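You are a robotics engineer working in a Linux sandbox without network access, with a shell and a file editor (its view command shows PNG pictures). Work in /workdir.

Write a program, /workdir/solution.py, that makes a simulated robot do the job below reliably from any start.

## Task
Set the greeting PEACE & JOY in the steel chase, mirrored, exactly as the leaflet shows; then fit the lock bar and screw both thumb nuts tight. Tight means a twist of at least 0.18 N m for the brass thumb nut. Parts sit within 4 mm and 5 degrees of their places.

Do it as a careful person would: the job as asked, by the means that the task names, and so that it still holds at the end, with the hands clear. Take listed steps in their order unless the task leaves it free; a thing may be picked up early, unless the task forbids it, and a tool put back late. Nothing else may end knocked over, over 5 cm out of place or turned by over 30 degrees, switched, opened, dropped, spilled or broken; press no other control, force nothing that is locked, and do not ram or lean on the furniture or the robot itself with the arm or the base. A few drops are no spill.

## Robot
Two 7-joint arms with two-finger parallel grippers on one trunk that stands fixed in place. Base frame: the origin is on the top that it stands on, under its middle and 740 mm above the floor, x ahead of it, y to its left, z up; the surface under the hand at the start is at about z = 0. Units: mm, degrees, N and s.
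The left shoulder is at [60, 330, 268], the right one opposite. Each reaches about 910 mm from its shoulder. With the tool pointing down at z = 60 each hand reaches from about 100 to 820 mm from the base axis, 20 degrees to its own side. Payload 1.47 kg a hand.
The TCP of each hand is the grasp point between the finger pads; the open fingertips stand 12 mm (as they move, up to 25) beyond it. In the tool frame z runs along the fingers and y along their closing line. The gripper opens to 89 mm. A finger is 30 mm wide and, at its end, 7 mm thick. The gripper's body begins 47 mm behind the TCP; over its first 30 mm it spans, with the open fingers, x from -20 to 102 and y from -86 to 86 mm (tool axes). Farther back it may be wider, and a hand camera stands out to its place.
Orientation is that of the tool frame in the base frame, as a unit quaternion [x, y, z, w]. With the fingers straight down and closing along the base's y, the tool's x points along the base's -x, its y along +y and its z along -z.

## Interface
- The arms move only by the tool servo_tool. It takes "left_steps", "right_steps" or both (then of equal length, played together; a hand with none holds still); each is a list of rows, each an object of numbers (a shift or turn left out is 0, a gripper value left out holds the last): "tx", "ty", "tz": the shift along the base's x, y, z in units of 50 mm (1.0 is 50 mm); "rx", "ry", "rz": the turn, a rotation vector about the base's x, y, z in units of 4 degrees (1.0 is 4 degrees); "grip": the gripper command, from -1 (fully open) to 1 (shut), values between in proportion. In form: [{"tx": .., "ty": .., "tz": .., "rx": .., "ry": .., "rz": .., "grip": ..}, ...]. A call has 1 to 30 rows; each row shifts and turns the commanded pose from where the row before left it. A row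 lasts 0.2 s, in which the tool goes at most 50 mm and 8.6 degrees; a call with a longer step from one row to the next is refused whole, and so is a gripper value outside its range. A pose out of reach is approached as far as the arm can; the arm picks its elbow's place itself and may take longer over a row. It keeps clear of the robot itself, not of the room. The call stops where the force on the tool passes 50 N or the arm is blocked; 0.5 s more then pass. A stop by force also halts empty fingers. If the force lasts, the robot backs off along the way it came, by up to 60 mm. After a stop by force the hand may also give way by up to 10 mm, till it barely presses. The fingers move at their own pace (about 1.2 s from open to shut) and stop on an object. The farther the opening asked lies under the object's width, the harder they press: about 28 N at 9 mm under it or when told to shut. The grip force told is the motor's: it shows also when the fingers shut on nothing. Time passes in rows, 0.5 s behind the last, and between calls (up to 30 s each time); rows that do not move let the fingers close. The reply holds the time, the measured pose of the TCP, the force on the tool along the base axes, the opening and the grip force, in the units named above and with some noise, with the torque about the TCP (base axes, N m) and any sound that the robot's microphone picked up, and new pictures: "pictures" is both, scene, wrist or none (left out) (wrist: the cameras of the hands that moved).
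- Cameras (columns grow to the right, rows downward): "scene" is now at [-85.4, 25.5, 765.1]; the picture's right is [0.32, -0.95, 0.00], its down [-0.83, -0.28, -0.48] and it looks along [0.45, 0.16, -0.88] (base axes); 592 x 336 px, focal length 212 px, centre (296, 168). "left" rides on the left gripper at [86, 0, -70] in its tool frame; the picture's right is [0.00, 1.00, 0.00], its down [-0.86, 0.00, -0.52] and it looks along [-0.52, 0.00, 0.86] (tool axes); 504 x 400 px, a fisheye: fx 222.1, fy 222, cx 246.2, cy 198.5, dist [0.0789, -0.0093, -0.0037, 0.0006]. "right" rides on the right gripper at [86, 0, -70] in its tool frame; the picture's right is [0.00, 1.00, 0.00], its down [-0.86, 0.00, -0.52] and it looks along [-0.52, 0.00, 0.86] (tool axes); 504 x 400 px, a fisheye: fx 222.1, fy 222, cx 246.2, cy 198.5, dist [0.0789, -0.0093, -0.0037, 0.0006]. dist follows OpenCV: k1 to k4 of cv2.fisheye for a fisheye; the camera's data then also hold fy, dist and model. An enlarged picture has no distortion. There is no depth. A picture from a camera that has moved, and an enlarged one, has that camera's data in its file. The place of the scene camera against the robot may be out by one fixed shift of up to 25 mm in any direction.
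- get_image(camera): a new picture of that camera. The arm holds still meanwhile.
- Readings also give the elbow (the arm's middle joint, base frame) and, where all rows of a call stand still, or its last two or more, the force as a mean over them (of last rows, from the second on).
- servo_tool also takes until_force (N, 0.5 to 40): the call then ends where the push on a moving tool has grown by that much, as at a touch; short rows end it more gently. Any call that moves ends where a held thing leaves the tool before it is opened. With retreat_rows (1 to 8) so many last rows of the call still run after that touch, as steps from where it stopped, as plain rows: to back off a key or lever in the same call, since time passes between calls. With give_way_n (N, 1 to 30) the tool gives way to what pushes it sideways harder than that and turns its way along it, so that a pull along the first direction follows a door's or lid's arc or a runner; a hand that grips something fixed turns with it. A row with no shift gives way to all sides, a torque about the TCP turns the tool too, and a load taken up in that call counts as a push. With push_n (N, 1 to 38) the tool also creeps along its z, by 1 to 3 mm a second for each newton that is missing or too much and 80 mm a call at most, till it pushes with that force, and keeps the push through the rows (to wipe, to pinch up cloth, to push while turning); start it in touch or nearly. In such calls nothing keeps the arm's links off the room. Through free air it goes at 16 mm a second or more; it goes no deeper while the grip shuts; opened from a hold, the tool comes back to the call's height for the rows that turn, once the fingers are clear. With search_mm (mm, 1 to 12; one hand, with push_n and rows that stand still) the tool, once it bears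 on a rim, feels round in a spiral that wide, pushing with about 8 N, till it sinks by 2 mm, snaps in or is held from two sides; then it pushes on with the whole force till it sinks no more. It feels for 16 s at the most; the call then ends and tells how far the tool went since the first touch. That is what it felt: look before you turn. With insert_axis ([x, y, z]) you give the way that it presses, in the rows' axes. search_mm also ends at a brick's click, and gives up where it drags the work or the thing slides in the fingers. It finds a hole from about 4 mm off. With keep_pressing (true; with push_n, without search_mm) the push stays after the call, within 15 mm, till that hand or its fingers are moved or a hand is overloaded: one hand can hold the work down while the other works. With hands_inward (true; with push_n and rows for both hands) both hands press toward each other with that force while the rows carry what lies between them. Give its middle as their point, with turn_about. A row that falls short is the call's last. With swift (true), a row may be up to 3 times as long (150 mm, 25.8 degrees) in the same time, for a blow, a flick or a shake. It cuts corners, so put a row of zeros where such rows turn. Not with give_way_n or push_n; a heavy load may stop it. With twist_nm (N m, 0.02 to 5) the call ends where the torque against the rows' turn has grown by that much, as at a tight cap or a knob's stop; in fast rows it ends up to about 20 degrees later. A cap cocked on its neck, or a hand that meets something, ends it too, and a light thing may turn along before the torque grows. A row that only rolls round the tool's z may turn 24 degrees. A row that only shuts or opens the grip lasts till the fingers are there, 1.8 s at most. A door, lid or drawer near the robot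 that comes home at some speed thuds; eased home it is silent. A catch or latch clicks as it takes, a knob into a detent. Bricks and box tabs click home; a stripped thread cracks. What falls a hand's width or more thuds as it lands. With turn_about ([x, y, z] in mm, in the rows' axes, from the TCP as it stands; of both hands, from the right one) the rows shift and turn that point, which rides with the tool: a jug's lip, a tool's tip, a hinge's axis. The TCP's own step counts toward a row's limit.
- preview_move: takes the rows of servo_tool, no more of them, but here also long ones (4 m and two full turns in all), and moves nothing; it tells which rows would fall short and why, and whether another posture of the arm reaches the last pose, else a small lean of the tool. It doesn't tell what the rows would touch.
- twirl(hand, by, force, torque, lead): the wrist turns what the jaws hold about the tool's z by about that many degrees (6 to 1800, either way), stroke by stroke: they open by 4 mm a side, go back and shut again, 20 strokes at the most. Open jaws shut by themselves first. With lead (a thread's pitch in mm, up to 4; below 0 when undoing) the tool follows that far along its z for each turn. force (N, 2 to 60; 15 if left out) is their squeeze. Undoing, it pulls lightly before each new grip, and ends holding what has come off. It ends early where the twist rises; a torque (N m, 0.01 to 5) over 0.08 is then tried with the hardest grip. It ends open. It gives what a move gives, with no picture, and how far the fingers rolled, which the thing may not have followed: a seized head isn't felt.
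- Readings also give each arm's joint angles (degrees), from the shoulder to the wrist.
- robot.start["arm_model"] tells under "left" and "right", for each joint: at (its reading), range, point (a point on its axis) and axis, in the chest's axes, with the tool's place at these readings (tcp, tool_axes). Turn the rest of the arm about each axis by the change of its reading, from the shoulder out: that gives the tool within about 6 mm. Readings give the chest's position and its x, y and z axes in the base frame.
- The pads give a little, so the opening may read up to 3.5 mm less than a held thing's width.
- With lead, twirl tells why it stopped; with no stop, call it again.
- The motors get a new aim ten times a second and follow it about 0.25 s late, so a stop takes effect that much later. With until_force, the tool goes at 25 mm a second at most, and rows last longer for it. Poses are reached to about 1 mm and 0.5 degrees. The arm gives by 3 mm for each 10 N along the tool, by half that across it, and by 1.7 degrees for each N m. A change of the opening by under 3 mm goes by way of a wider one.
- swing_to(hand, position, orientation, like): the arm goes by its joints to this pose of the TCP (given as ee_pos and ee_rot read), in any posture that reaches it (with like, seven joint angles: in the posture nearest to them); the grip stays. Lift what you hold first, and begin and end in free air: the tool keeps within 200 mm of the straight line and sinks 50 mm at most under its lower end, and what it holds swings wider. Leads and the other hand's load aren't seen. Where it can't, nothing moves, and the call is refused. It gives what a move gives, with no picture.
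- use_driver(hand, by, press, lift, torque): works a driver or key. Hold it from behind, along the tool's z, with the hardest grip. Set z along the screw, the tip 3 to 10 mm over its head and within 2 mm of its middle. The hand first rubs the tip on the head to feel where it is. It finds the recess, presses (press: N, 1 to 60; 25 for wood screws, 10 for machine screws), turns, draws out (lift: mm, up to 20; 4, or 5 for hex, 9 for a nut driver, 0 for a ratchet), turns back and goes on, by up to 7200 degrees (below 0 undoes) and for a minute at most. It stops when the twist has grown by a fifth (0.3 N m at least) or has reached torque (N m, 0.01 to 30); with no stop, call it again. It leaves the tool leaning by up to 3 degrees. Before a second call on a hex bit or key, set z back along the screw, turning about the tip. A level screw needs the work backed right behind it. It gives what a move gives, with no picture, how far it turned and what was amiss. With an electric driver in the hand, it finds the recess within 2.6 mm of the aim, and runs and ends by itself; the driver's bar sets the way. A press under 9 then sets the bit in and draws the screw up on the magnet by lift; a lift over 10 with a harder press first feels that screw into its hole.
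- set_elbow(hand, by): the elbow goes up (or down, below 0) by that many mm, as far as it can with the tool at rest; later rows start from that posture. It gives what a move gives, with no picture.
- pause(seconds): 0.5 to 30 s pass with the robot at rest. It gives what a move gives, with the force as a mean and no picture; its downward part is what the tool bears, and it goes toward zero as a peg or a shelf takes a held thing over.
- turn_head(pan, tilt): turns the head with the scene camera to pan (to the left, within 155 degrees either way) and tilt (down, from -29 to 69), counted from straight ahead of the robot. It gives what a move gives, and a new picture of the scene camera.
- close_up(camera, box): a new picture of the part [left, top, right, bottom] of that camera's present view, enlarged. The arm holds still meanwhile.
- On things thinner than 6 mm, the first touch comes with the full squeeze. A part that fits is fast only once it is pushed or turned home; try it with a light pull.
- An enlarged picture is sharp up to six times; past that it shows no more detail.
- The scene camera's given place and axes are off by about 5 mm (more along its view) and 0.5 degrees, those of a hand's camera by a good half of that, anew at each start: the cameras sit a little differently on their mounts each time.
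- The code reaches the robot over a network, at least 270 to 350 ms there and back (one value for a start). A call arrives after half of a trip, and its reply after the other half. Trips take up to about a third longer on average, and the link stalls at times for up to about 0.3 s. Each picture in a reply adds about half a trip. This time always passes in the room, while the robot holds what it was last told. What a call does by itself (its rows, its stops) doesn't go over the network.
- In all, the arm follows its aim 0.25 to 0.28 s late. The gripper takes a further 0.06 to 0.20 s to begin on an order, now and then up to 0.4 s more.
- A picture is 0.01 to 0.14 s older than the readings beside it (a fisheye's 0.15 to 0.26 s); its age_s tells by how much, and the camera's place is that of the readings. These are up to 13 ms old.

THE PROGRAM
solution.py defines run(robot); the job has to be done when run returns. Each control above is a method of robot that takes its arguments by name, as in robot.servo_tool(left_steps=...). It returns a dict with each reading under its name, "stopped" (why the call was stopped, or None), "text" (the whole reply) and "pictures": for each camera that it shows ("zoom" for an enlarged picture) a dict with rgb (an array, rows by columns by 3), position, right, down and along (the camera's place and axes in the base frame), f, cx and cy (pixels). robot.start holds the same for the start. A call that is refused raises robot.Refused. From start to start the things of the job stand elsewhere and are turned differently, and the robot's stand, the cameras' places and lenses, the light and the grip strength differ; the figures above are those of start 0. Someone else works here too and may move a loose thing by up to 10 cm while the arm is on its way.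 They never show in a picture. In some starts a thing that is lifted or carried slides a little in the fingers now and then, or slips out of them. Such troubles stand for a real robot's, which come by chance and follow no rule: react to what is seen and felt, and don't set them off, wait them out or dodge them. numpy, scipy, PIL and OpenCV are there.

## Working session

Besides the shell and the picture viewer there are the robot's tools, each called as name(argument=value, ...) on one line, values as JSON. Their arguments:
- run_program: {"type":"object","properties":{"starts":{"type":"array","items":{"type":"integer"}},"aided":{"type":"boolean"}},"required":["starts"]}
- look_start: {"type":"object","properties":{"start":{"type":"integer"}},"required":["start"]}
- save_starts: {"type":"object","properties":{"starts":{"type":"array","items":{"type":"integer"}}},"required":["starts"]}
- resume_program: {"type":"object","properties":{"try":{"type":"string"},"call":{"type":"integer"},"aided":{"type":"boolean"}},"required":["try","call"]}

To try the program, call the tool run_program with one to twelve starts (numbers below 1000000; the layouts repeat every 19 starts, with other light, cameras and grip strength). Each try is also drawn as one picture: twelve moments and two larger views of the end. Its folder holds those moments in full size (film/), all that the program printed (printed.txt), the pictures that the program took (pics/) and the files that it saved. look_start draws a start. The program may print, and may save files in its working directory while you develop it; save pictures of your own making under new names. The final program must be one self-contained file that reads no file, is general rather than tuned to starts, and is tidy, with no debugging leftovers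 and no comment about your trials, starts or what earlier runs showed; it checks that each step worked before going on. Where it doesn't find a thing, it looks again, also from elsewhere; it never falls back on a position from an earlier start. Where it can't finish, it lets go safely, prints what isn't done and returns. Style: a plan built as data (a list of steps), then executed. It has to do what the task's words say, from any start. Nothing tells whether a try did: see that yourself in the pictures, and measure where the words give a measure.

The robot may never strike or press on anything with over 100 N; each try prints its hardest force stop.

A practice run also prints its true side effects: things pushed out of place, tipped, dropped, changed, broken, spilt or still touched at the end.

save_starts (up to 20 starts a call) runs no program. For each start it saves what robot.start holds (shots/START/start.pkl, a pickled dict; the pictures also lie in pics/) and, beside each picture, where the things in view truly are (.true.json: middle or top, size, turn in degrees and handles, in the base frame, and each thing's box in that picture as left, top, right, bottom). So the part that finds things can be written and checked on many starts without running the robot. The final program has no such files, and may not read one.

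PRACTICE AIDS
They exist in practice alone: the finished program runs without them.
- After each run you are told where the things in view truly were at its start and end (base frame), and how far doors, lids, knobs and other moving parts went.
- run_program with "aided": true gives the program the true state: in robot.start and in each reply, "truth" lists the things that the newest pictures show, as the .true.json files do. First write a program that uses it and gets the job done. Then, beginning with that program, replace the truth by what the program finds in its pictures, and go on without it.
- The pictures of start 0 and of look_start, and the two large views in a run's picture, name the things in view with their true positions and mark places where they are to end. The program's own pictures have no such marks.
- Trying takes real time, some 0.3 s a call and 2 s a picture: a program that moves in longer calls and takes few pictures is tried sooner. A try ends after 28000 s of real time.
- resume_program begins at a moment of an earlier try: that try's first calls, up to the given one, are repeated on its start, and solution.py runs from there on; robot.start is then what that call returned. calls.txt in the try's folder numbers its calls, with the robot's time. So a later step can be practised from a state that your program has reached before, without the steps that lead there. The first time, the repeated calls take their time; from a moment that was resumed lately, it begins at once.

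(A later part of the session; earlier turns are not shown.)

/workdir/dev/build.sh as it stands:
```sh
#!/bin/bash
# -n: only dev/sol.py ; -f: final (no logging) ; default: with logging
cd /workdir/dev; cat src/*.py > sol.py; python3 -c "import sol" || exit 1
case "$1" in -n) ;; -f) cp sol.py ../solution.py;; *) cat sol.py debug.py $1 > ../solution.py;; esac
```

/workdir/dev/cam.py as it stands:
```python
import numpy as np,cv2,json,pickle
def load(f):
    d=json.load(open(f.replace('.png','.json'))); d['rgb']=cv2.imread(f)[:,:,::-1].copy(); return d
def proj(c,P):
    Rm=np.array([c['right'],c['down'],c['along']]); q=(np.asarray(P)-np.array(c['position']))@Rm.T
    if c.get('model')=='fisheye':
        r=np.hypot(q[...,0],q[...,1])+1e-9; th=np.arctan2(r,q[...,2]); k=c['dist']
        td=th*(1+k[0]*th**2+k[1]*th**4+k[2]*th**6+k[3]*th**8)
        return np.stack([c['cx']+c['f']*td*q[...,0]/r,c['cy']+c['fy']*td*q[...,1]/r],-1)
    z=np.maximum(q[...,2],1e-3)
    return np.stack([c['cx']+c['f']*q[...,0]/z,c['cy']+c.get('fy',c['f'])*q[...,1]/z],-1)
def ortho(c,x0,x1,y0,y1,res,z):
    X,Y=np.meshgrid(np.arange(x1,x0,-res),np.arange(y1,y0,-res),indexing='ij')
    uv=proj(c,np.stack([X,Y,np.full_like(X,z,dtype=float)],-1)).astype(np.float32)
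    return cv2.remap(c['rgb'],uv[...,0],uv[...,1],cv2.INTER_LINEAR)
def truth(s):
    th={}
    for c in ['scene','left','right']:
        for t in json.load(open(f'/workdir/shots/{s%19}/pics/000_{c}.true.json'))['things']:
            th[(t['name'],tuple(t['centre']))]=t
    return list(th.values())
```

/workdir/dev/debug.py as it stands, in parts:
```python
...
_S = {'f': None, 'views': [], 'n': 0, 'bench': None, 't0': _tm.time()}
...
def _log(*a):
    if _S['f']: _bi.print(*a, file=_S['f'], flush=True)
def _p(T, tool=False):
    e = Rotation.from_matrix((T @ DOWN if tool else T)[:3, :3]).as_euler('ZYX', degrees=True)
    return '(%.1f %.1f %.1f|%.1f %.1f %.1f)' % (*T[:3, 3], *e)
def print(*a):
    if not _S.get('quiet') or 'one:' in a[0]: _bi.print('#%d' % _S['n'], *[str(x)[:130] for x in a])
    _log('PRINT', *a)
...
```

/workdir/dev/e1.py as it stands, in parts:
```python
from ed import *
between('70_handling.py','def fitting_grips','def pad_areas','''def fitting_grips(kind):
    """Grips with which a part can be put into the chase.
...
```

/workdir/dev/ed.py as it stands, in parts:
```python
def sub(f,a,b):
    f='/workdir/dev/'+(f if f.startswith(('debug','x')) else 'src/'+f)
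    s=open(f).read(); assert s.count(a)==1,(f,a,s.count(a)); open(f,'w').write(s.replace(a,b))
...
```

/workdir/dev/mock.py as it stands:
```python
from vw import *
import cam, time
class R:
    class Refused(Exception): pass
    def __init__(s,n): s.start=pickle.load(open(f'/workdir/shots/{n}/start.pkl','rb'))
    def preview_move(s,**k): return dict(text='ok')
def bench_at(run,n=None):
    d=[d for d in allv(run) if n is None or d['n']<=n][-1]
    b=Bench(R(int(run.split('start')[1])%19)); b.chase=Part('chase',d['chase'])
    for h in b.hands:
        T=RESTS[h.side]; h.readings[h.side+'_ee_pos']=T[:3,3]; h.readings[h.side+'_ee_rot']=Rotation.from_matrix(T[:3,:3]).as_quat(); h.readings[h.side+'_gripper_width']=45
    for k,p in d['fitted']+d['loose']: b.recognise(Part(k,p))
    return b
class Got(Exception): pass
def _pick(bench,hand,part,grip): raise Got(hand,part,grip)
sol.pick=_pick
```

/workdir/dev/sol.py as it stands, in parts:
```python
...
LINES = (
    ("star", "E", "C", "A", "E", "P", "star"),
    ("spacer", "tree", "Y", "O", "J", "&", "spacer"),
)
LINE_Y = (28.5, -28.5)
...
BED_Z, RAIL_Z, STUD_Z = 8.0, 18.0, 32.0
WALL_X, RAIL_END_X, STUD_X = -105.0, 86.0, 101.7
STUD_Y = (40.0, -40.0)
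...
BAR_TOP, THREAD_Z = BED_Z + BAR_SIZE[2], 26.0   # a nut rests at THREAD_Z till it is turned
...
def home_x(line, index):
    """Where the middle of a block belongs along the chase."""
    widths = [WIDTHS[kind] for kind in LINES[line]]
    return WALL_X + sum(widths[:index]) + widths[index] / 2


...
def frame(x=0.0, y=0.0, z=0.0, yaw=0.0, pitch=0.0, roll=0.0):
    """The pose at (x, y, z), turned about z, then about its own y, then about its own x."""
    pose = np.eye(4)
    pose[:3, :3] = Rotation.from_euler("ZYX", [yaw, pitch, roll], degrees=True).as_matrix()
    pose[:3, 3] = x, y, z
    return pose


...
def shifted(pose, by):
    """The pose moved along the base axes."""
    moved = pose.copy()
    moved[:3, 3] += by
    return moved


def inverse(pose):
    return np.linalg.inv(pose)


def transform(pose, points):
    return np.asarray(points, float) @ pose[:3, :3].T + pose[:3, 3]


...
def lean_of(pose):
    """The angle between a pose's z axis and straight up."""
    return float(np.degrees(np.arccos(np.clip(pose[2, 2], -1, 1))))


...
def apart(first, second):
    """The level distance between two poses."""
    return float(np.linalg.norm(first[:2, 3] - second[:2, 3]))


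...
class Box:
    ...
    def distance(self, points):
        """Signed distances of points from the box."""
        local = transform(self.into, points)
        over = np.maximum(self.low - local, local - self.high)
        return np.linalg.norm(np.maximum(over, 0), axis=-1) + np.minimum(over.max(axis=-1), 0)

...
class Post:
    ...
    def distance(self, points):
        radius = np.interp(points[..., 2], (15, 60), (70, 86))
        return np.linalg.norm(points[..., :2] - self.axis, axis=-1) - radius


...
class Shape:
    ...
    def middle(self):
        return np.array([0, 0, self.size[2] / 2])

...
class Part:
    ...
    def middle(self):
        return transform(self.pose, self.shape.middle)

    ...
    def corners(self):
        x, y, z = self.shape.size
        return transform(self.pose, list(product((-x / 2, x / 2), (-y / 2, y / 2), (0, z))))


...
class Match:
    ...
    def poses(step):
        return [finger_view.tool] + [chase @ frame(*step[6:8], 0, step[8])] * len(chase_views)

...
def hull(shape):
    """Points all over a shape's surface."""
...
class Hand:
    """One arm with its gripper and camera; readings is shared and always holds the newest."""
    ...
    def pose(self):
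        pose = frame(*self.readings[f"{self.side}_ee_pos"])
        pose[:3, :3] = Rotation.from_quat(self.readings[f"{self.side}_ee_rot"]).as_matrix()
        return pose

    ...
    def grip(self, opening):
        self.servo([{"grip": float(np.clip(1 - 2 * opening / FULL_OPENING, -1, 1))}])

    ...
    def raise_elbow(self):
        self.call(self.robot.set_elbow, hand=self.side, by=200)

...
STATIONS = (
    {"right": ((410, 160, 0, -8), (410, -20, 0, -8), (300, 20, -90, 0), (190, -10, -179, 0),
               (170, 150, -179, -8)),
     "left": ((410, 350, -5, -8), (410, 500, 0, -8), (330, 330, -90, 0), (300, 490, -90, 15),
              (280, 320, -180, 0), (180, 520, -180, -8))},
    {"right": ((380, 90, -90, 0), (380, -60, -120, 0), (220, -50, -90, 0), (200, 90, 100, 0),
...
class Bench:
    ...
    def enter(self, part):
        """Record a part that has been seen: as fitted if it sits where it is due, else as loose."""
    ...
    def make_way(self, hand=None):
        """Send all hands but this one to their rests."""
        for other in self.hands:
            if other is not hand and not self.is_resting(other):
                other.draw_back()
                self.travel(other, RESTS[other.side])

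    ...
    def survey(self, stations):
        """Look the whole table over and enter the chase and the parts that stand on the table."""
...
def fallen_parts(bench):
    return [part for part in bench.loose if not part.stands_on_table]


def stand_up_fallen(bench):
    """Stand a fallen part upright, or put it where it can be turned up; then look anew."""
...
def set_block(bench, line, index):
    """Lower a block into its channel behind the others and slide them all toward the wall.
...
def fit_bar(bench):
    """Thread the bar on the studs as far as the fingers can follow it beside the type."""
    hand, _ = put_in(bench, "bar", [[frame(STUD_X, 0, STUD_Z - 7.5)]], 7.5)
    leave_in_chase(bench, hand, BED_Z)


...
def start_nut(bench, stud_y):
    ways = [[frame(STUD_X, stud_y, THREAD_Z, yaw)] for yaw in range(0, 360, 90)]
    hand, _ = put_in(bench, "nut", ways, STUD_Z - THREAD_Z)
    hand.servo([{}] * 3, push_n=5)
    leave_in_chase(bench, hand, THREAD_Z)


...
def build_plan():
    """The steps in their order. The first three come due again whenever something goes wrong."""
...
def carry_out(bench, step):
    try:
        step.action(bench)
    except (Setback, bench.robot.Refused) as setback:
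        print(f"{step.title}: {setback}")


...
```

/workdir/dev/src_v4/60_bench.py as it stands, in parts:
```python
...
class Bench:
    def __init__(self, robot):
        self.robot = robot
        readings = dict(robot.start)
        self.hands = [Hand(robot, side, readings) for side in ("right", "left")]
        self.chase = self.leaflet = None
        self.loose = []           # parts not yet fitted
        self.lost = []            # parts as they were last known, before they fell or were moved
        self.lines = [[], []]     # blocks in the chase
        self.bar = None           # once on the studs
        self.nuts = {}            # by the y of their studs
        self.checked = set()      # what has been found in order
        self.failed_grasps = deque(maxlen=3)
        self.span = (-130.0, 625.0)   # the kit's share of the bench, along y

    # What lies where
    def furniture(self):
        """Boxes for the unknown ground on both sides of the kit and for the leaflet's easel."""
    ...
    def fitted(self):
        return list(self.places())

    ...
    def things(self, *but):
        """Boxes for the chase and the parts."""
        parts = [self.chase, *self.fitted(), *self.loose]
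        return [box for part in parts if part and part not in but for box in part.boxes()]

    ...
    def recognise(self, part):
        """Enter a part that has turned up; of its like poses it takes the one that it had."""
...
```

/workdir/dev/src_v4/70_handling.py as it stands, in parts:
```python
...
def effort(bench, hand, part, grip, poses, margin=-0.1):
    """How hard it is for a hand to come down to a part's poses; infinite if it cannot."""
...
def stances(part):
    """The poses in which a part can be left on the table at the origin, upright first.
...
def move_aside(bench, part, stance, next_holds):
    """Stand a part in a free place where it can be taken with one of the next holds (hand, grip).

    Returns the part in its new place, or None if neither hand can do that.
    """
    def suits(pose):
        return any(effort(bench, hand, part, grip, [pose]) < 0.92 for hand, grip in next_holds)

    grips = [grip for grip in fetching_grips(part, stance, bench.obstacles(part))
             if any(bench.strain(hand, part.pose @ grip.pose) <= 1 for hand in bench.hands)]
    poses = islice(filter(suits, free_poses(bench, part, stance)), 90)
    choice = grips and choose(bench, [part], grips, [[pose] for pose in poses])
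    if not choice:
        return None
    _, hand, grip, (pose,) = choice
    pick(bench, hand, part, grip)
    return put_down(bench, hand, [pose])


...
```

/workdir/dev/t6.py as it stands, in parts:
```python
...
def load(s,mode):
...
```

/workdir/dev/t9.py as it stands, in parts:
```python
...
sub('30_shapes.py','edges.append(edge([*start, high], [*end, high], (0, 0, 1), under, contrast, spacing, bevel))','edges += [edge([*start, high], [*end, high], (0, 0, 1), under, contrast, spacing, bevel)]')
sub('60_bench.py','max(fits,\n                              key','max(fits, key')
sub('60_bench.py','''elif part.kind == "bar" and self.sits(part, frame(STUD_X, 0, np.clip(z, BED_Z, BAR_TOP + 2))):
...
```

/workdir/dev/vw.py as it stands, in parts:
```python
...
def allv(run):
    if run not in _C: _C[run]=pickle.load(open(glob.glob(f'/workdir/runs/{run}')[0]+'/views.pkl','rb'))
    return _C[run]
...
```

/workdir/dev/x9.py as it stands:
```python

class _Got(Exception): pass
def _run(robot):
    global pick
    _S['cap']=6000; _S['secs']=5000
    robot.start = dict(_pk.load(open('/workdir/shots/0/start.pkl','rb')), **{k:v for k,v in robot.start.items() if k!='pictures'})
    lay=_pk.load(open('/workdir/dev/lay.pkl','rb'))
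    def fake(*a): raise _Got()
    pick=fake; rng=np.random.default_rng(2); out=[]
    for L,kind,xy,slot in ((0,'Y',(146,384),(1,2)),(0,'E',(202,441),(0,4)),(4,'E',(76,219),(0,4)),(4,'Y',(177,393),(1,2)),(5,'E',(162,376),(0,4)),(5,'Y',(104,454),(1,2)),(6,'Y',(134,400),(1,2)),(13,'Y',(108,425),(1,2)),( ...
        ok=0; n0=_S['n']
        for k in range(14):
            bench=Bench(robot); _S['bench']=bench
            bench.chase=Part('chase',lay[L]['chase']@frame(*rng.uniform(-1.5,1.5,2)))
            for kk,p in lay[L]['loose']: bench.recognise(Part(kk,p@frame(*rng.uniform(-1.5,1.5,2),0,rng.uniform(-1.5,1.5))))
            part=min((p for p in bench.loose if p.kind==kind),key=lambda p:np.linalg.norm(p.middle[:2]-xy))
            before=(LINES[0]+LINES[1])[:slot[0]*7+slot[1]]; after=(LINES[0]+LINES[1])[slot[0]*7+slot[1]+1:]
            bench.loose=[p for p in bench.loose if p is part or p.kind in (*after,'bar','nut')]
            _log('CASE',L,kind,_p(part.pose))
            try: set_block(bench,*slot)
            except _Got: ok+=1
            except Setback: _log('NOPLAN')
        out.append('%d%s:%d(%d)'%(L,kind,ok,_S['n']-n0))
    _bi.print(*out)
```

View /workdir/dev/a.png

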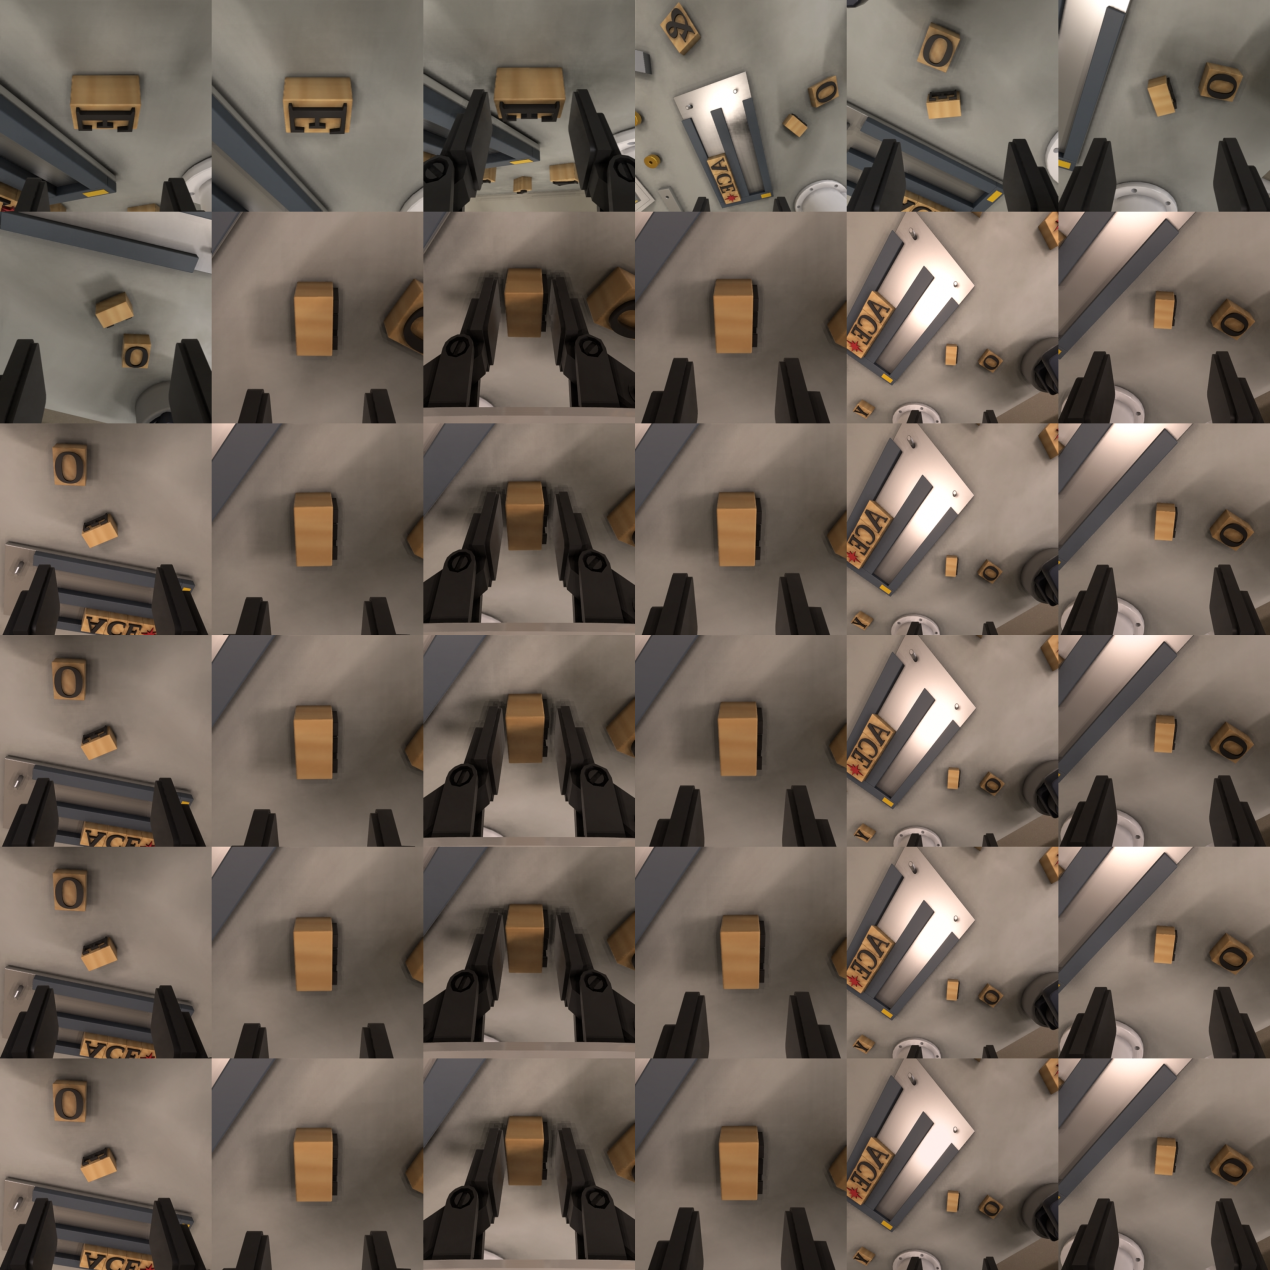

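```bash
cd /workdir/dev && cat > x10.py <<'EOF'
def _setup(robot,L):
    robot.start = dict(_pk.load(open('/workdir/shots/%d/start.pkl'%L,'rb')), **{k:v for k,v in robot.start.items() if k!='pictures'})
    lay=_pk.load(open('/workdir/dev/lay.pkl','rb'))[L]
    bench=Bench(robot); _S['bench']=bench
    return bench,lay
_reaches=Hand.reaches
def _reaches2(self,poses):
    r=_reaches(self,poses)
    if not r: _log('     poses',self.side,*[_p(p,True) for p in poses])
    return r
Hand.reaches=_reaches2
def _run(robot):
    bench,lay=_setup(robot,4)
    bench.make_way(); bench.survey(STATIONS[0])
    for i in range(4): bench.enter(Part(LINES[0][i],bench.chase.pose@frame(home_x(0,i),LINE_Y[0],BED_Z)))
    bench.lost=[Part('E',frame(140,139))]
    plan=build_plan()
    for k in range(_S.get('steps',3)):
        step=next(step for step in plan if not step.is_done(bench))
        if len(bench.lines[0])>4: return _bi.print('E set after',k,'steps')
        carry_out(bench,step)
EOF
./build.sh x10.py
```

```text
(no output)
```

resume_program(try="037_start137", call=320, aided=true)

```text
start 137: the program ran to its end; ended at 633 s after 128 calls; force stops 0; side effects: none; picture: runs/038_start137/film.png
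truly, at the start (base frame, mm): steel type chase middle [252.0, 167.0, 16.0], turned -84.0 degrees; red star type middle [183.0, -87.0, 12.0], turned -84.0 degrees; letter e type middle [76.0, 219.0, 12.0], turned -112.0 degrees; letter c type middle [426.0, 17.0, 12.0], turned -97.0 degrees; letter a type middle [354.0, 402.0, 12.0], turned -90.0 degrees; letter e type middle [241.0, -82.0, 12.0], turned -89.0 degrees; letter p type middle [284.0, 341.0, 12.0], turned -101.0 degrees; red star type middle [425.0, 405.0, 12.0], turned -59.0 degrees; grey spacer middle [359.0, 334.0, 10.0], turned -84.0 degrees; green tree type middle [360.0, -78.0, 12.0], turned -61.0 degrees; letter y type middle [177.0, 393.0, 12.0], turned -84.0 degrees; letter o type middle [82.0, 88.0, 12.0], turned -73.0 degrees; letter j type middle [271.0, 455.0, 12.0], turned -51.0 degrees; ampersand type middle [283.0, -21.0, 12.0], turned -65.0 degrees; grey spacer middle [364.0, -2.0, 10.0], turned -110.0 degrees; alloy lock bar middle [422.0, 284.0, 6.0], turned 2.0 degrees
truly, at the end (base frame, mm): steel type chase middle [252.0, 167.0, 16.0], turned -84.0 degrees; red star type middle [183.0, -87.0, 12.0], turned -84.0 degrees; letter e type middle [139.0, 140.0, 11.0], turned 46.0 degrees; letter c type middle [276.0, 209.0, 20.0], turned -84.0 degrees; letter a type middle [279.0, 179.0, 20.0], turned -84.0 degrees; letter e type middle [273.0, 234.0, 20.0], turned -84.0 degrees; letter p type middle [284.0, 341.0, 12.0], turned -101.0 degrees; red star type middle [271.0, 260.0, 20.0], turned -84.0 degrees; grey spacer middle [359.0, 334.0, 10.0], turned -84.0 degrees; green tree type middle [360.0, -78.0, 12.0], turned -61.0 degrees; letter y type middle [177.0, 393.0, 12.0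], turned -84.0 degrees; letter o type middle [82.0, 88.0, 12.0], turned -73.0 degrees; letter j type middle [271.0, 455.0, 12.0], turned -51.0 degrees; ampersand type middle [283.0, -21.0, 12.0], turned -65.0 degrees; grey spacer middle [364.0, -2.0, 10.0], turned -110.0 degrees; alloy lock bar middle [422.0, 284.0, 6.0], turned 2.0 degrees
```

```bash
cd /workdir && cp dev/final_v4.py solution.py; r=$(ls -d runs/038*); grep FALLEN $r/out.txt | cut -c1-250; awk '/== stand/{f=1} f' $r/out.txt | grep -v "go.move" | cut -c1-520 | head -24
```

```text
   FALLEN [66, 72, 79] E [141. 143.  15.] ('(149.5 147.0 14.5|40.2 88.4 174.9)', 'lean 92', 'in chase', '(8.5 -103.8 14.5|123.9 88.4 174.9)')
== stand up what has fallen cpu 25
#80   preview {'left_steps': 7} left hand would fall short: row 5, 6 (row 5: the arm would meet the robot's body; short by 32.0 mm and 0.0 degrees; another posture of the arm reaches the last pose)
     poses left (208.5 154.7 205.4|161.5 -8.1 0.2) (179.8 136.6 176.1|122.8 -16.0 0.1) (149.1 123.0 146.9|84.1 -23.8 -0.1) (117.0 114.3 117.7|45.4 -31.6 -0.2) (118.4 115.8 54.3|45.4 -31.6 -0.2) (128.1 125.4 32.2|45.4 -31.6 -0.2) (128.1 125.4 75.2|45.4 -31.6 -0.2)
#81   preview {'left_steps': 5} left hand would fall short: row 2, 3, 4, 5 (row 2: the arm would meet the robot's body; short by 53.0 mm and 18.0 degrees; no clear posture reaches the last pose from here; it does with the tool turned by [5.0, 5.0, 13.0] degrees about the base axes)
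     poses left (176.9 131.0 169.8|-147.1 30.7 0.3) (108.2 105.3 105.0|-134.4 61.6 0.3) (110.6 107.8 43.1|-134.4 61.6 0.3) (126.8 124.1 30.8|-134.4 61.6 0.3) (126.8 124.1 73.8|-134.4 61.6 0.3)
#85 t578 L go.raise_elbow [200] (301.5 493.3 230.3|-145.1 -0.1 -0.0)  w 48.9 F [0.3, -0.1, -0.7] J3 -7 EY 277  left hand out of reach, approached as far as the arm can: row 1
#91 t585 R reach_for.grip [1] (139.5 136.9 122.9|135.4 0.1 -1.8)  w 32.5 F [-0.3, 0.3, -0.7] J3 46 EY -244  
   v92 sees ['E'] (150.3 145.5 14.5|40.7 88.4 174.9) d (-0.0 1.6 0.6|-0.0 0.0 -0.5) a 0.76 in chase (10.0 -103.3 14.5|124.3 88.4 174.9)
#93 t587 R reach_for.move [3] (142.6 136.6 59.4|135.9 0.3 -1.5)  w 32.5 F [0.2, 0.2, -0.3] J3 40 EY -216  
#94 t588 R settle.move [1] (141.3 135.5 57.1|135.4 0.0 -2.1)  w 32.5 F [0.7, -0.4, 0.5] J3 40 EY -211  
#95 t589 R settle.move [1] (140.9 136.5 57.0|136.1 -0.1 -1.4)  w 32.5 F [-0.3, -1.2, -0.7] J3 40 EY -215  
#96 t591 R reach_for.feel [6, 3.0] (141.3 138.1 33.6|135.7 0.4 -1.7)  w 32.5 F [0.2, -1.0, 0.2] J3 36 EY -194  
   v97 sees ['E'] (150.4 145.3 14.5|40.6 88.4 174.9) d (-0.0 0.3 0.1|0.0 -0.0 0.1) a 0.65 in chase (10.3 -103.1 14.5|124.3 88.4 174.9)
#98 t593 R pick.grip [1] (141.4 138.1 33.8|135.7 0.4 -1.7)  w 23.0 F [0.6, 0.3, 0.4] J3 36 EY -194  
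#99 t596 R pick.feel [9, 10] (141.2 137.6 59.4|135.7 0.4 -1.8) load (10.7 -103.4 40.1|126.0 88.3 176.6) w 23.0 F [0.5, 0.5, -0.6] J3 39 EY -215  
#100 t597 R pick.move [2] (141.5 138.4 75.9|135.7 0.4 -1.8) load (10.0 -103.0 56.6|126.0 88.3 176.6) w 23.0 F [-0.6, 0.7, 0.5] J3 41 EY -222  
#103 t600 R put_down.move [3] (140.1 138.4 51.0|135.2 0.3 0.1) load (10.3 -104.8 31.3|-48.0 89.8 3.1) w 23.0 F [-0.3, 0.6, -0.5] J3 38 EY -204  
#104 t602 R put_down.feel [6, 3.0] (140.3 139.1 35.7|135.6 0.4 -0.2) load (9.5 -104.5 16.1|86.1 89.8 136.9) w 23.0 F [0.1, -0.8, 0.0] J3 36 EY -199  
#105 t604 R put_down.feel [6, 3.0] (139.2 139.4 33.9|135.6 0.4 -0.2) load (9.1 -105.6 14.3|86.1 89.8 136.9) w 23.0 F [-0.2, 0.5, 0.2] J3 36 EY -194 STOP stopped in row 5 (right hand): touch 
#106 t605 R release.grip [1] (139.1 139.4 33.7|135.3 0.4 -0.2)  w 32.4 F [-0.2, 0.1, -0.1] J3 36 EY -196  
#108 t607 R draw_back.move [3] (138.2 138.9 99.8|135.3 0.4 -0.3)  w 32.4 F [0.3, 0.2, 0.3] J3 42 EY -230  
   v109 sees ['E'] (146.7 147.0 11.5|-134.0 90.0 0.0) d (0.0 -1.4 0.3|0.0 0.0 -0.7) a 0.78 in chase (8.2 -106.7 11.5|-50.4 90.0 0.0)
== find the chase and all parts cpu 30
#110 t610 R viewpoints.grip [1] (138.3 139.0 99.5|135.3 0.4 -0.2)  w 49.1 F [-0.4, 0.5, -0.3] J3 42 EY -230  
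```

```bash
cd /workdir/dev && python3 - <<'EOF'
from ed import sub
sub('60_bench.py','''        self.failed_grasps = deque(maxlen=3)
''','''        self.failed_grasps = deque(maxlen=3)
        self.bad_spots = deque(maxlen=6)   # from which parts have had to be moved aside
''')
sub('70_handling.py','''    """Stand a part in a free place where it can be taken with one of the next holds (hand, grip).

    Returns the part in its new place, or None if neither hand can do that.
    """
    def suits(pose):
        return any(effort(bench, hand, part, grip, [pose]) < 0.92 for hand, grip in next_holds)
''','''    """Stand a part in a fresh place where it can be taken with one of the next holds (hand, grip).

    Returns the part in its new place, or None if neither hand can do that.
    """
    def suits(pose):
        efforts = (effort(bench, hand, part, grip, [pose]) for hand, grip in next_holds)
        return (all(apart(pose, spot) > 70 for spot in (part.pose, *bench.bad_spots))
                and any(needed < 0.92 for needed in efforts))
''')
sub('70_handling.py','''    _, hand, grip, (pose,) = choice
    pick(bench, hand, part, grip)
''','''    _, hand, grip, (pose,) = choice
    pick(bench, hand, part, grip)
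    bench.bad_spots.append(part.pose)
''')
open('x11.py','w').write('''
class _Got(Exception): pass
def _run(robot):
    global pick, put_down, move_aside
    _S['cap']=6000; _S['secs']=5000; _S['quiet']=True
    lays=_pk.load(open('/workdir/dev/lay.pkl','rb')); rng=np.random.default_rng()
    bench=Bench(robot); _S['bench']=bench; bench.make_way()
    for h in bench.hands: h.grip(49); h.raise_elbow()
    readings=bench.hands[0].readings; st=dict(aside=False,moves=0)
    def fpick(bench,hand,part,grip):
        if not st['aside']: raise _Got()
        bench.loose.remove(part); st['kind']=part.kind; st['moves']+=1
        _log('  PICK',hand.side,_p(part.pose@grip.pose,True))
    def fput(bench,hand,poses):
        p=Part(st['kind'],poses[0]); p.pose=shifted(p.pose,(0,0,-p.corners()[:,2].min())); bench.enter(p); _log('  PUT',_p(p.pose)); return p
    real=move_aside
    def faside(*a):
        st['aside']=True
        try: return real(*a)
        finally: st['aside']=False
    pick,put_down,move_aside=fpick,fput,faside
    order=[*LINES[0],*LINES[1],'bar','nut','nut']; res=Counter(); t0=_tm.time(); bad=[]
    while _tm.time()-t0<420:
        L=int(rng.integers(19)); k=int(rng.integers(17)); kind=order[k]
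        bench=Bench(robot); _S['bench']=bench; bench.hands[0].readings.update(readings)
        bench.chase=Part('chase',lays[L]['chase']); bench.leaflet=frame(490,bench.chase.pose[1,3]-30)
        for kk,p in lays[L]['loose']: bench.recognise(Part(kk,p))
        bench.leaflet[0,3]=max(490,max(p.middle[0] for p in bench.loose if abs(p.middle[1]-bench.leaflet[1,3])<230)+35)
        at=[frame(home_x(l,i),LINE_Y[l],BED_Z) for l in (0,1) for i in range(7)]+[frame(STUD_X,0,BED_Z)]+[frame(STUD_X,y,BAR_TOP) for y in STUD_Y]
        for j in range(k+1):
            same=[p for p in bench.loose if p.kind==order[j]]; src=same[rng.integers(len(same))]; bench.loose.remove(src)
            if j<k: bench.enter(Part(order[j],bench.chase.pose@at[j]))
        u=rng.random()**2; xy=src.middle[:2]*(1-u)+u*(bench.chase.pose@at[k])[:2,3]+rng.normal(size=2)*22
        s=stances(src); s=s[rng.integers(len(s))] if kind!='bar' else s[0]
        part=Part(kind,frame(*xy,0,rng.uniform(0,360))@s); part.pose[2,3]-=part.corners()[:,2].min()
        pts=transform(part.pose,hull(part.shape))
        if min(b.distance(pts).min() for b in bench.things()+bench.furniture()[2:])<0.5 or min(h.post.distance(pts).min() for h in bench.hands)<-7: continue
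        bench.lost=[src]; bench.recognise(part); first=part.pose.copy(); st['moves']=0; result='loop'
        _log('CASE',L,k,kind,_p(first))
        try:
            for n in range(10):
                if fallen_parts(bench):
                    stand_up_fallen(bench); bench.recognise(bench.lost[0])
                elif k<14: set_block(bench,k//7,k%7)
                elif k==14: fit_bar(bench)
                else: start_nut(bench,STUD_Y[k-15])
        except _Got: result=st['moves']
        except Setback: result='stuck%d'%st['moves']
        res[result]+=1; _log('RESULT',result,L,k,kind,_p(first),'lean %.0f'%lean_of(first),'in chase',_p(inverse(bench.chase.pose)@first))
        if isinstance(result,str): bad.append(dict(result=result,k=k,kind=kind,first=first,chase=bench.chase.pose,leaflet=bench.leaflet,span=bench.span,parts=[(p.kind,p.pose) for p in bench.fitted()+bench.loose+bench.lost]))
    _pk.dump(bad,open('bad.pkl','wb')); _bi.print(dict(res))
''')
EOF
./build.sh x11.py
```

```text
(no output)
```

run_program(starts=[0,1,2,3], aided=true)

```text
start 0: the program crashed; ended at 58 s after 56 calls; force stops 0; side effects: none; picture: runs/039_start0/film.png
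truly, at the start (base frame, mm): steel type chase middle [274.0, 219.0, 16.0], turned -103.0 degrees; red star type middle [145.0, -51.0, 12.0], turned -89.0 degrees; letter e type middle [201.0, 441.0, 12.0], turned -65.0 degrees; letter c type middle [443.0, 72.0, 12.0], turned -87.0 degrees; letter a type middle [345.0, 487.0, 12.0], turned -87.0 degrees; letter e type middle [266.0, -80.0, 12.0], turned -91.0 degrees; letter p type middle [279.0, 410.0, 12.0], turned -136.0 degrees; red star type middle [539.0, 364.0, 12.0], turned -92.0 degrees; grey spacer middle [364.0, 398.0, 10.0], turned -91.0 degrees; green tree type middle [358.0, -60.0, 12.0], turned -52.0 degrees; letter y type middle [145.0, 384.0, 12.0], turned -84.0 degrees; letter o type middle [172.0, 24.0, 12.0], turned -65.0 degrees; letter j type middle [267.0, 462.0, 12.0], turned -82.0 degrees; ampersand type middle [282.0, 40.0, 12.0], turned -96.0 degrees; grey spacer middle [339.0, 19.0, 10.0], turned -76.0 degrees; alloy lock bar middle [423.0, 318.0, 6.0], turned 7.0 degrees
truly, at the end (base frame, mm): steel type chase middle [274.0, 219.0, 16.0], turned -103.0 degrees; red star type middle [145.0, -51.0, 12.0], turned -89.0 degrees; letter e type middle [201.0, 441.0, 12.0], turned -65.0 degrees; letter c type middle [443.0, 72.0, 12.0], turned -87.0 degrees; letter a type middle [345.0, 487.0, 12.0], turned -87.0 degrees; letter e type middle [266.0, -80.0, 12.0], turned -91.0 degrees; letter p type middle [279.0, 410.0, 12.0], turned -136.0 degrees; red star type middle [539.0, 364.0, 12.0], turned -92.0 degrees; grey spacer middle [364.0, 398.0, 10.0], turned -91.0 degrees; green tree type middle [358.0, -60.0, 12.0], turned -52.0 degrees; letter y type middle [145.0, 384.0,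 12.0], turned -84.0 degrees; letter o type middle [172.0, 24.0, 12.0], turned -65.0 degrees; letter j type middle [267.0, 462.0, 12.0], turned -82.0 degrees; ampersand type middle [282.0, 40.0, 12.0], turned -96.0 degrees; grey spacer middle [339.0, 19.0, 10.0], turned -76.0 degrees; alloy lock bar middle [423.0, 318.0, 6.0], turned 7.0 degrees
Traceback (most recent call last):
  File "solution.py", line 2252, in run
    try: _run(_Rob(robot))
         ~~~~^^^^^^^^^^^^^
  File "solution.py", line 2285, in _run
    same=[p for p in bench.loose if p.kind==order[j]]; src=same[rng.integers(len(same))]; bench.loose.remove(src)
                                                                ~~~~~~~~~~~~^^^^^^^^^^^
  File "numpy/random/_generator.pyx", line 677, in numpy.random._generator.Generator.integers
  File "numpy/random/_bounded_integers.pyx", line 1334, in numpy.random._bounded_integers._rand_int64
ValueError: high <= 0

start 1: the program crashed; ended at 243 s after 290 calls; force stops 0; side effects: none; picture: runs/039_start1/film.png
truly, at the start (base frame, mm): steel type chase middle [242.0, 274.0, 16.0], turned -69.0 degrees; red star type middle [202.0, 12.0, 12.0], turned -109.0 degrees; letter e type middle [159.0, 448.0, 12.0], turned -87.0 degrees; letter c type middle [442.0, 43.0, 12.0], turned -75.0 degrees; letter a type middle [343.0, 559.0, 12.0], turned -107.0 degrees; letter e type middle [404.0, 104.0, 12.0], turned -117.0 degrees; letter p type middle [290.0, 452.0, 12.0], turned -75.0 degrees; red star type middle [359.0, 452.0, 12.0], turned -93.0 degrees; grey spacer middle [423.0, 451.0, 10.0], turned -61.0 degrees; green tree type middle [362.0, 45.0, 12.0], turned -82.0 degrees; letter y type middle [266.0, 561.0, 12.0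], turned -86.0 degrees; letter o type middle [162.0, 99.0, 12.0], turned -103.0 degrees; letter j type middle [174.0, 514.0, 12.0], turned -80.0 degrees; ampersand type middle [274.0, 66.0, 12.0], turned -84.0 degrees; grey spacer middle [343.0, 100.0, 10.0], turned -64.0 degrees; alloy lock bar middle [390.0, 344.0, 6.0], turned 11.0 degrees
truly, at the end (base frame, mm): steel type chase middle [242.0, 274.0, 16.0], turned -69.0 degrees; red star type middle [202.0, 12.0, 12.0], turned -109.0 degrees; letter e type middle [159.0, 448.0, 12.0], turned -87.0 degrees; letter c type middle [442.0, 43.0, 12.0], turned -75.0 degrees; letter a type middle [343.0, 559.0, 12.0], turned -107.0 degrees; letter e type middle [404.0, 104.0, 12.0], turned -117.0 degrees; letter p type middle [290.0, 452.0, 12.0], turned -75.0 degrees; red star type middle [359.0, 452.0, 12.0], turned -93.0 degrees; grey spacer middle [423.0, 451.0, 10.0], turned -61.0 degrees; green tree type middle [362.0, 45.0, 12.0], turned -82.0 degrees; letter y type middle [266.0, 561.0, 12.0], turned -86.0 degrees; letter o type middle [162.0, 99.0, 12.0], turned -103.0 degrees; letter j type middle [174.0, 514.0, 12.0], turned -80.0 degrees; ampersand type middle [274.0, 66.0, 12.0], turned -84.0 degrees; grey spacer middle [343.0, 100.0, 10.0], turned -64.0 degrees; alloy lock bar middle [390.0, 344.0, 6.0], turned 11.0 degrees
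Traceback (most recent call last):
  File "solution.py", line 2252, in run
    try: _run(_Rob(robot))
         ~~~~^^^^^^^^^^^^^
  File "solution.py", line 2285, in _run
    same=[p for p in bench.loose if p.kind==order[j]]; src=same[rng.integers(len(same))]; bench.loose.remove(src)
                                                                ~~~~~~~~~~~~^^^^^^^^^^^
  File "numpy/random/_generator.pyx", line 677, in numpy.random._generator.Generator.integers
  File "numpy/random/_bounded_integers.pyx", line 1334, in numpy.random._bounded_integers._rand_int64
ValueError: high <= 0

start 2: the program crashed; ended at 38 s after 40 calls; force stops 0; side effects: none; picture: runs/039_start2/film.png
truly, at the start (base frame, mm): steel type chase middle [252.0, 268.0, 16.0], turned -61.0 degrees; red star type middle [209.0, 68.0, 12.0], turned -68.0 degrees; letter e type middle [234.0, 463.0, 12.0], turned -103.0 degrees; letter c type middle [422.0, 42.0, 12.0], turned -77.0 degrees; letter a type middle [353.0, 512.0, 12.0], turned -45.0 degrees; letter e type middle [203.0, -9.0, 12.0], turned -78.0 degrees; letter p type middle [307.0, 449.0, 12.0], turned -115.0 degrees; red star type middle [423.0, 497.0, 12.0], turned -101.0 degrees; grey spacer middle [401.0, 440.0, 10.0], turned -92.0 degrees; green tree type middle [451.0, 112.0, 12.0], turned -114.0 degrees; letter y type middle [217.0, 560.0, 12.0], turned -72.0 degrees; letter o type middle [127.0, 80.0, 12.0], turned -66.0 degrees; letter j type middle [291.0, 495.0, 12.0], turned -82.0 degrees; ampersand type middle [282.0, 79.0, 12.0], turned -108.0 degrees; grey spacer middle [364.0, 95.0, 10.0], turned -69.0 degrees; alloy lock bar middle [428.0, 342.0, 6.0], turned 20.0 degrees
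truly, at the end (base frame, mm): steel type chase middle [252.0, 268.0, 16.0], turned -61.0 degrees; red star type middle [209.0, 68.0, 12.0], turned -68.0 degrees; letter e type middle [234.0, 463.0, 12.0], turned -103.0 degrees; letter c type middle [422.0, 42.0, 12.0], turned -77.0 degrees; letter a type middle [353.0, 512.0, 12.0], turned -45.0 degrees; letter e type middle [203.0, -9.0, 12.0], turned -78.0 degrees; letter p type middle [307.0, 449.0, 12.0], turned -115.0 degrees; red star type middle [423.0, 497.0, 12.0], turned -101.0 degrees; grey spacer middle [401.0, 440.0, 10.0], turned -92.0 degrees; green tree type middle [451.0, 112.0, 12.0], turned -114.0 degrees; letter y type middle [217.0, 560.0, 12.0], turned -72.0 degrees; letter o type middle [127.0, 80.0, 12.0], turned -66.0 degrees; letter j type middle [291.0, 495.0, 12.0], turned -82.0 degrees; ampersand type middle [282.0, 79.0, 12.0], turned -108.0 degrees; grey spacer middle [364.0, 95.0, 10.0], turned -69.0 degrees; alloy lock bar middle [428.0, 342.0, 6.0], turned 20.0 degrees
Traceback (most recent call last):
  File "solution.py", line 2252, in run
    try: _run(_Rob(robot))
         ~~~~^^^^^^^^^^^^^
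  File "solution.py", line 2285, in _run
    same=[p for p in bench.loose if p.kind==order[j]]; src=same[rng.integers(len(same))]; bench.loose.remove(src)
                                                                ~~~~~~~~~~~~^^^^^^^^^^^
  File "numpy/random/_generator.pyx", line 677, in numpy.random._generator.Generator.integers
  File "numpy/random/_bounded_integers.pyx", line 1334, in numpy.random._bounded_integers._rand_int64
ValueError: high <= 0

start 3: the program crashed; ended at 32 s after 28 calls; force stops 0; side effects: none; picture: runs/039_start3/film.png
truly, at the start (base frame, mm): steel type chase middle [277.0, 221.0, 16.0], turned -106.0 degrees; red star type middle [98.0, 83.0, 12.0], turned -104.0 degrees; letter e type middle [198.0, 396.0, 12.0], turned -96.0 degrees; letter c type middle [453.0, -5.0, 12.0], turned -91.0 degrees; letter a type middle [307.0, 509.0, 12.0], turned -80.0 degrees; letter e type middle [182.0, -23.0, 12.0], turned -120.0 degrees; letter p type middle [336.0, 411.0, 12.0], turned -67.0 degrees; red star type middle [401.0, 522.0, 12.0], turned -63.0 degrees; grey spacer middle [398.0, 409.0, 10.0], turned -105.0 degrees; green tree type middle [340.0, -44.0, 12.0], turned -85.0 degrees; letter y type middle [211.0, 456.0, 12.0], turned -97.0 degrees; letter o type middle [170.0, 38.0, 12.0], turned -123.0 degrees; letter j type middle [234.0, 502.0, 12.0], turned -106.0 degrees; ampersand type middle [278.0, 29.0, 12.0], turned -103.0 degrees; grey spacer middle [361.0, 36.0, 10.0], turned -92.0 degrees; alloy lock bar middle [430.0, 297.0, 6.0], turned -13.0 degrees
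truly, at the end (base frame, mm): steel type chase middle [277.0, 221.0, 16.0], turned -106.0 degrees; red star type middle [98.0, 83.0, 12.0], turned -104.0 degrees; letter e type middle [198.0, 396.0, 12.0], turned -96.0 degrees; letter c type middle [453.0, -5.0, 12.0], turned -91.0 degrees; letter a type middle [307.0, 509.0, 12.0], turned -80.0 degrees; letter e type middle [182.0, -23.0, 12.0], turned -120.0 degrees; letter p type middle [336.0, 411.0, 12.0], turned -67.0 degrees; red star type middle [401.0, 522.0, 12.0], turned -63.0 degrees; grey spacer middle [398.0, 409.0, 10.0], turned -105.0 degrees; green tree type middle [340.0, -44.0, 12.0], turned -85.0 degrees; letter y type middle [211.0, 456.0, 12.0], turned -97.0 degrees; letter o type middle [170.0, 38.0, 12.0], turned -123.0 degrees; letter j type middle [234.0, 502.0, 12.0], turned -106.0 degrees; ampersand type middle [278.0, 29.0, 12.0], turned -103.0 degrees; grey spacer middle [361.0, 36.0, 10.0], turned -92.0 degrees; alloy lock bar middle [430.0, 297.0, 6.0], turned -13.0 degrees
Traceback (most recent call last):
  File "solution.py", line 2252, in run
    try: _run(_Rob(robot))
         ~~~~^^^^^^^^^^^^^
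  File "solution.py", line 2285, in _run
    same=[p for p in bench.loose if p.kind==order[j]]; src=same[rng.integers(len(same))]; bench.loose.remove(src)
                                                                ~~~~~~~~~~~~^^^^^^^^^^^
  File "numpy/random/_generator.pyx", line 677, in numpy.random._generator.Generator.integers
  File "numpy/random/_bounded_integers.pyx", line 1334, in numpy.random._bounded_integers._rand_int64
ValueError: high <= 0
```

```bash
cd /workdir && cp dev/final_v4.py solution.py; grep -h RESULT runs/039_*/out.txt | grep -E "RESULT (stuck|loop|[4-9])" | cut -c1-150
```

```text
(no output)
```

```bash
cd /workdir/dev && cat > t16.py <<'EOF'
from mock import *
import glob
kit=Counter([*LINES[0],*LINES[1],'bar','nut','nut'])
lays=pickle.load(open('lay.pkl','rb'))
for L,d in lays.items():
    c=Counter(k for k,p in d['loose'])
    if c!=kit: print(L,c-kit,kit-c,[(k,p[:2,3].round().tolist()) for k,p in d['loose'] if k in c-kit])
for f in sorted(glob.glob('/workdir/runs/0[23]*_start*/views.pkl')):
    r=f.split('/')[-2]
    for d in allv(r):
        c=Counter(k for k,p in d['loose']+d['fitted'])
        if c-kit: print(r,d['n'],dict(c-kit),dict(kit-c),[(k,p[:3,3].round().tolist()) for k,p in d['loose']+d['fitted'] if k in c-kit]); break
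EOF
python3 t16.py 2>&1 | cut -c1-250
```

```text
4 Counter({'tree': 1}) Counter({'star': 1}) [('tree', [360.0, -78.0]), ('tree', [183.0, -87.0])]
025_start61 60 {'tree': 1} {'star': 1} [('tree', [360.0, -78.0, 0.0]), ('tree', [183.0, -87.0, 0.0])]
```

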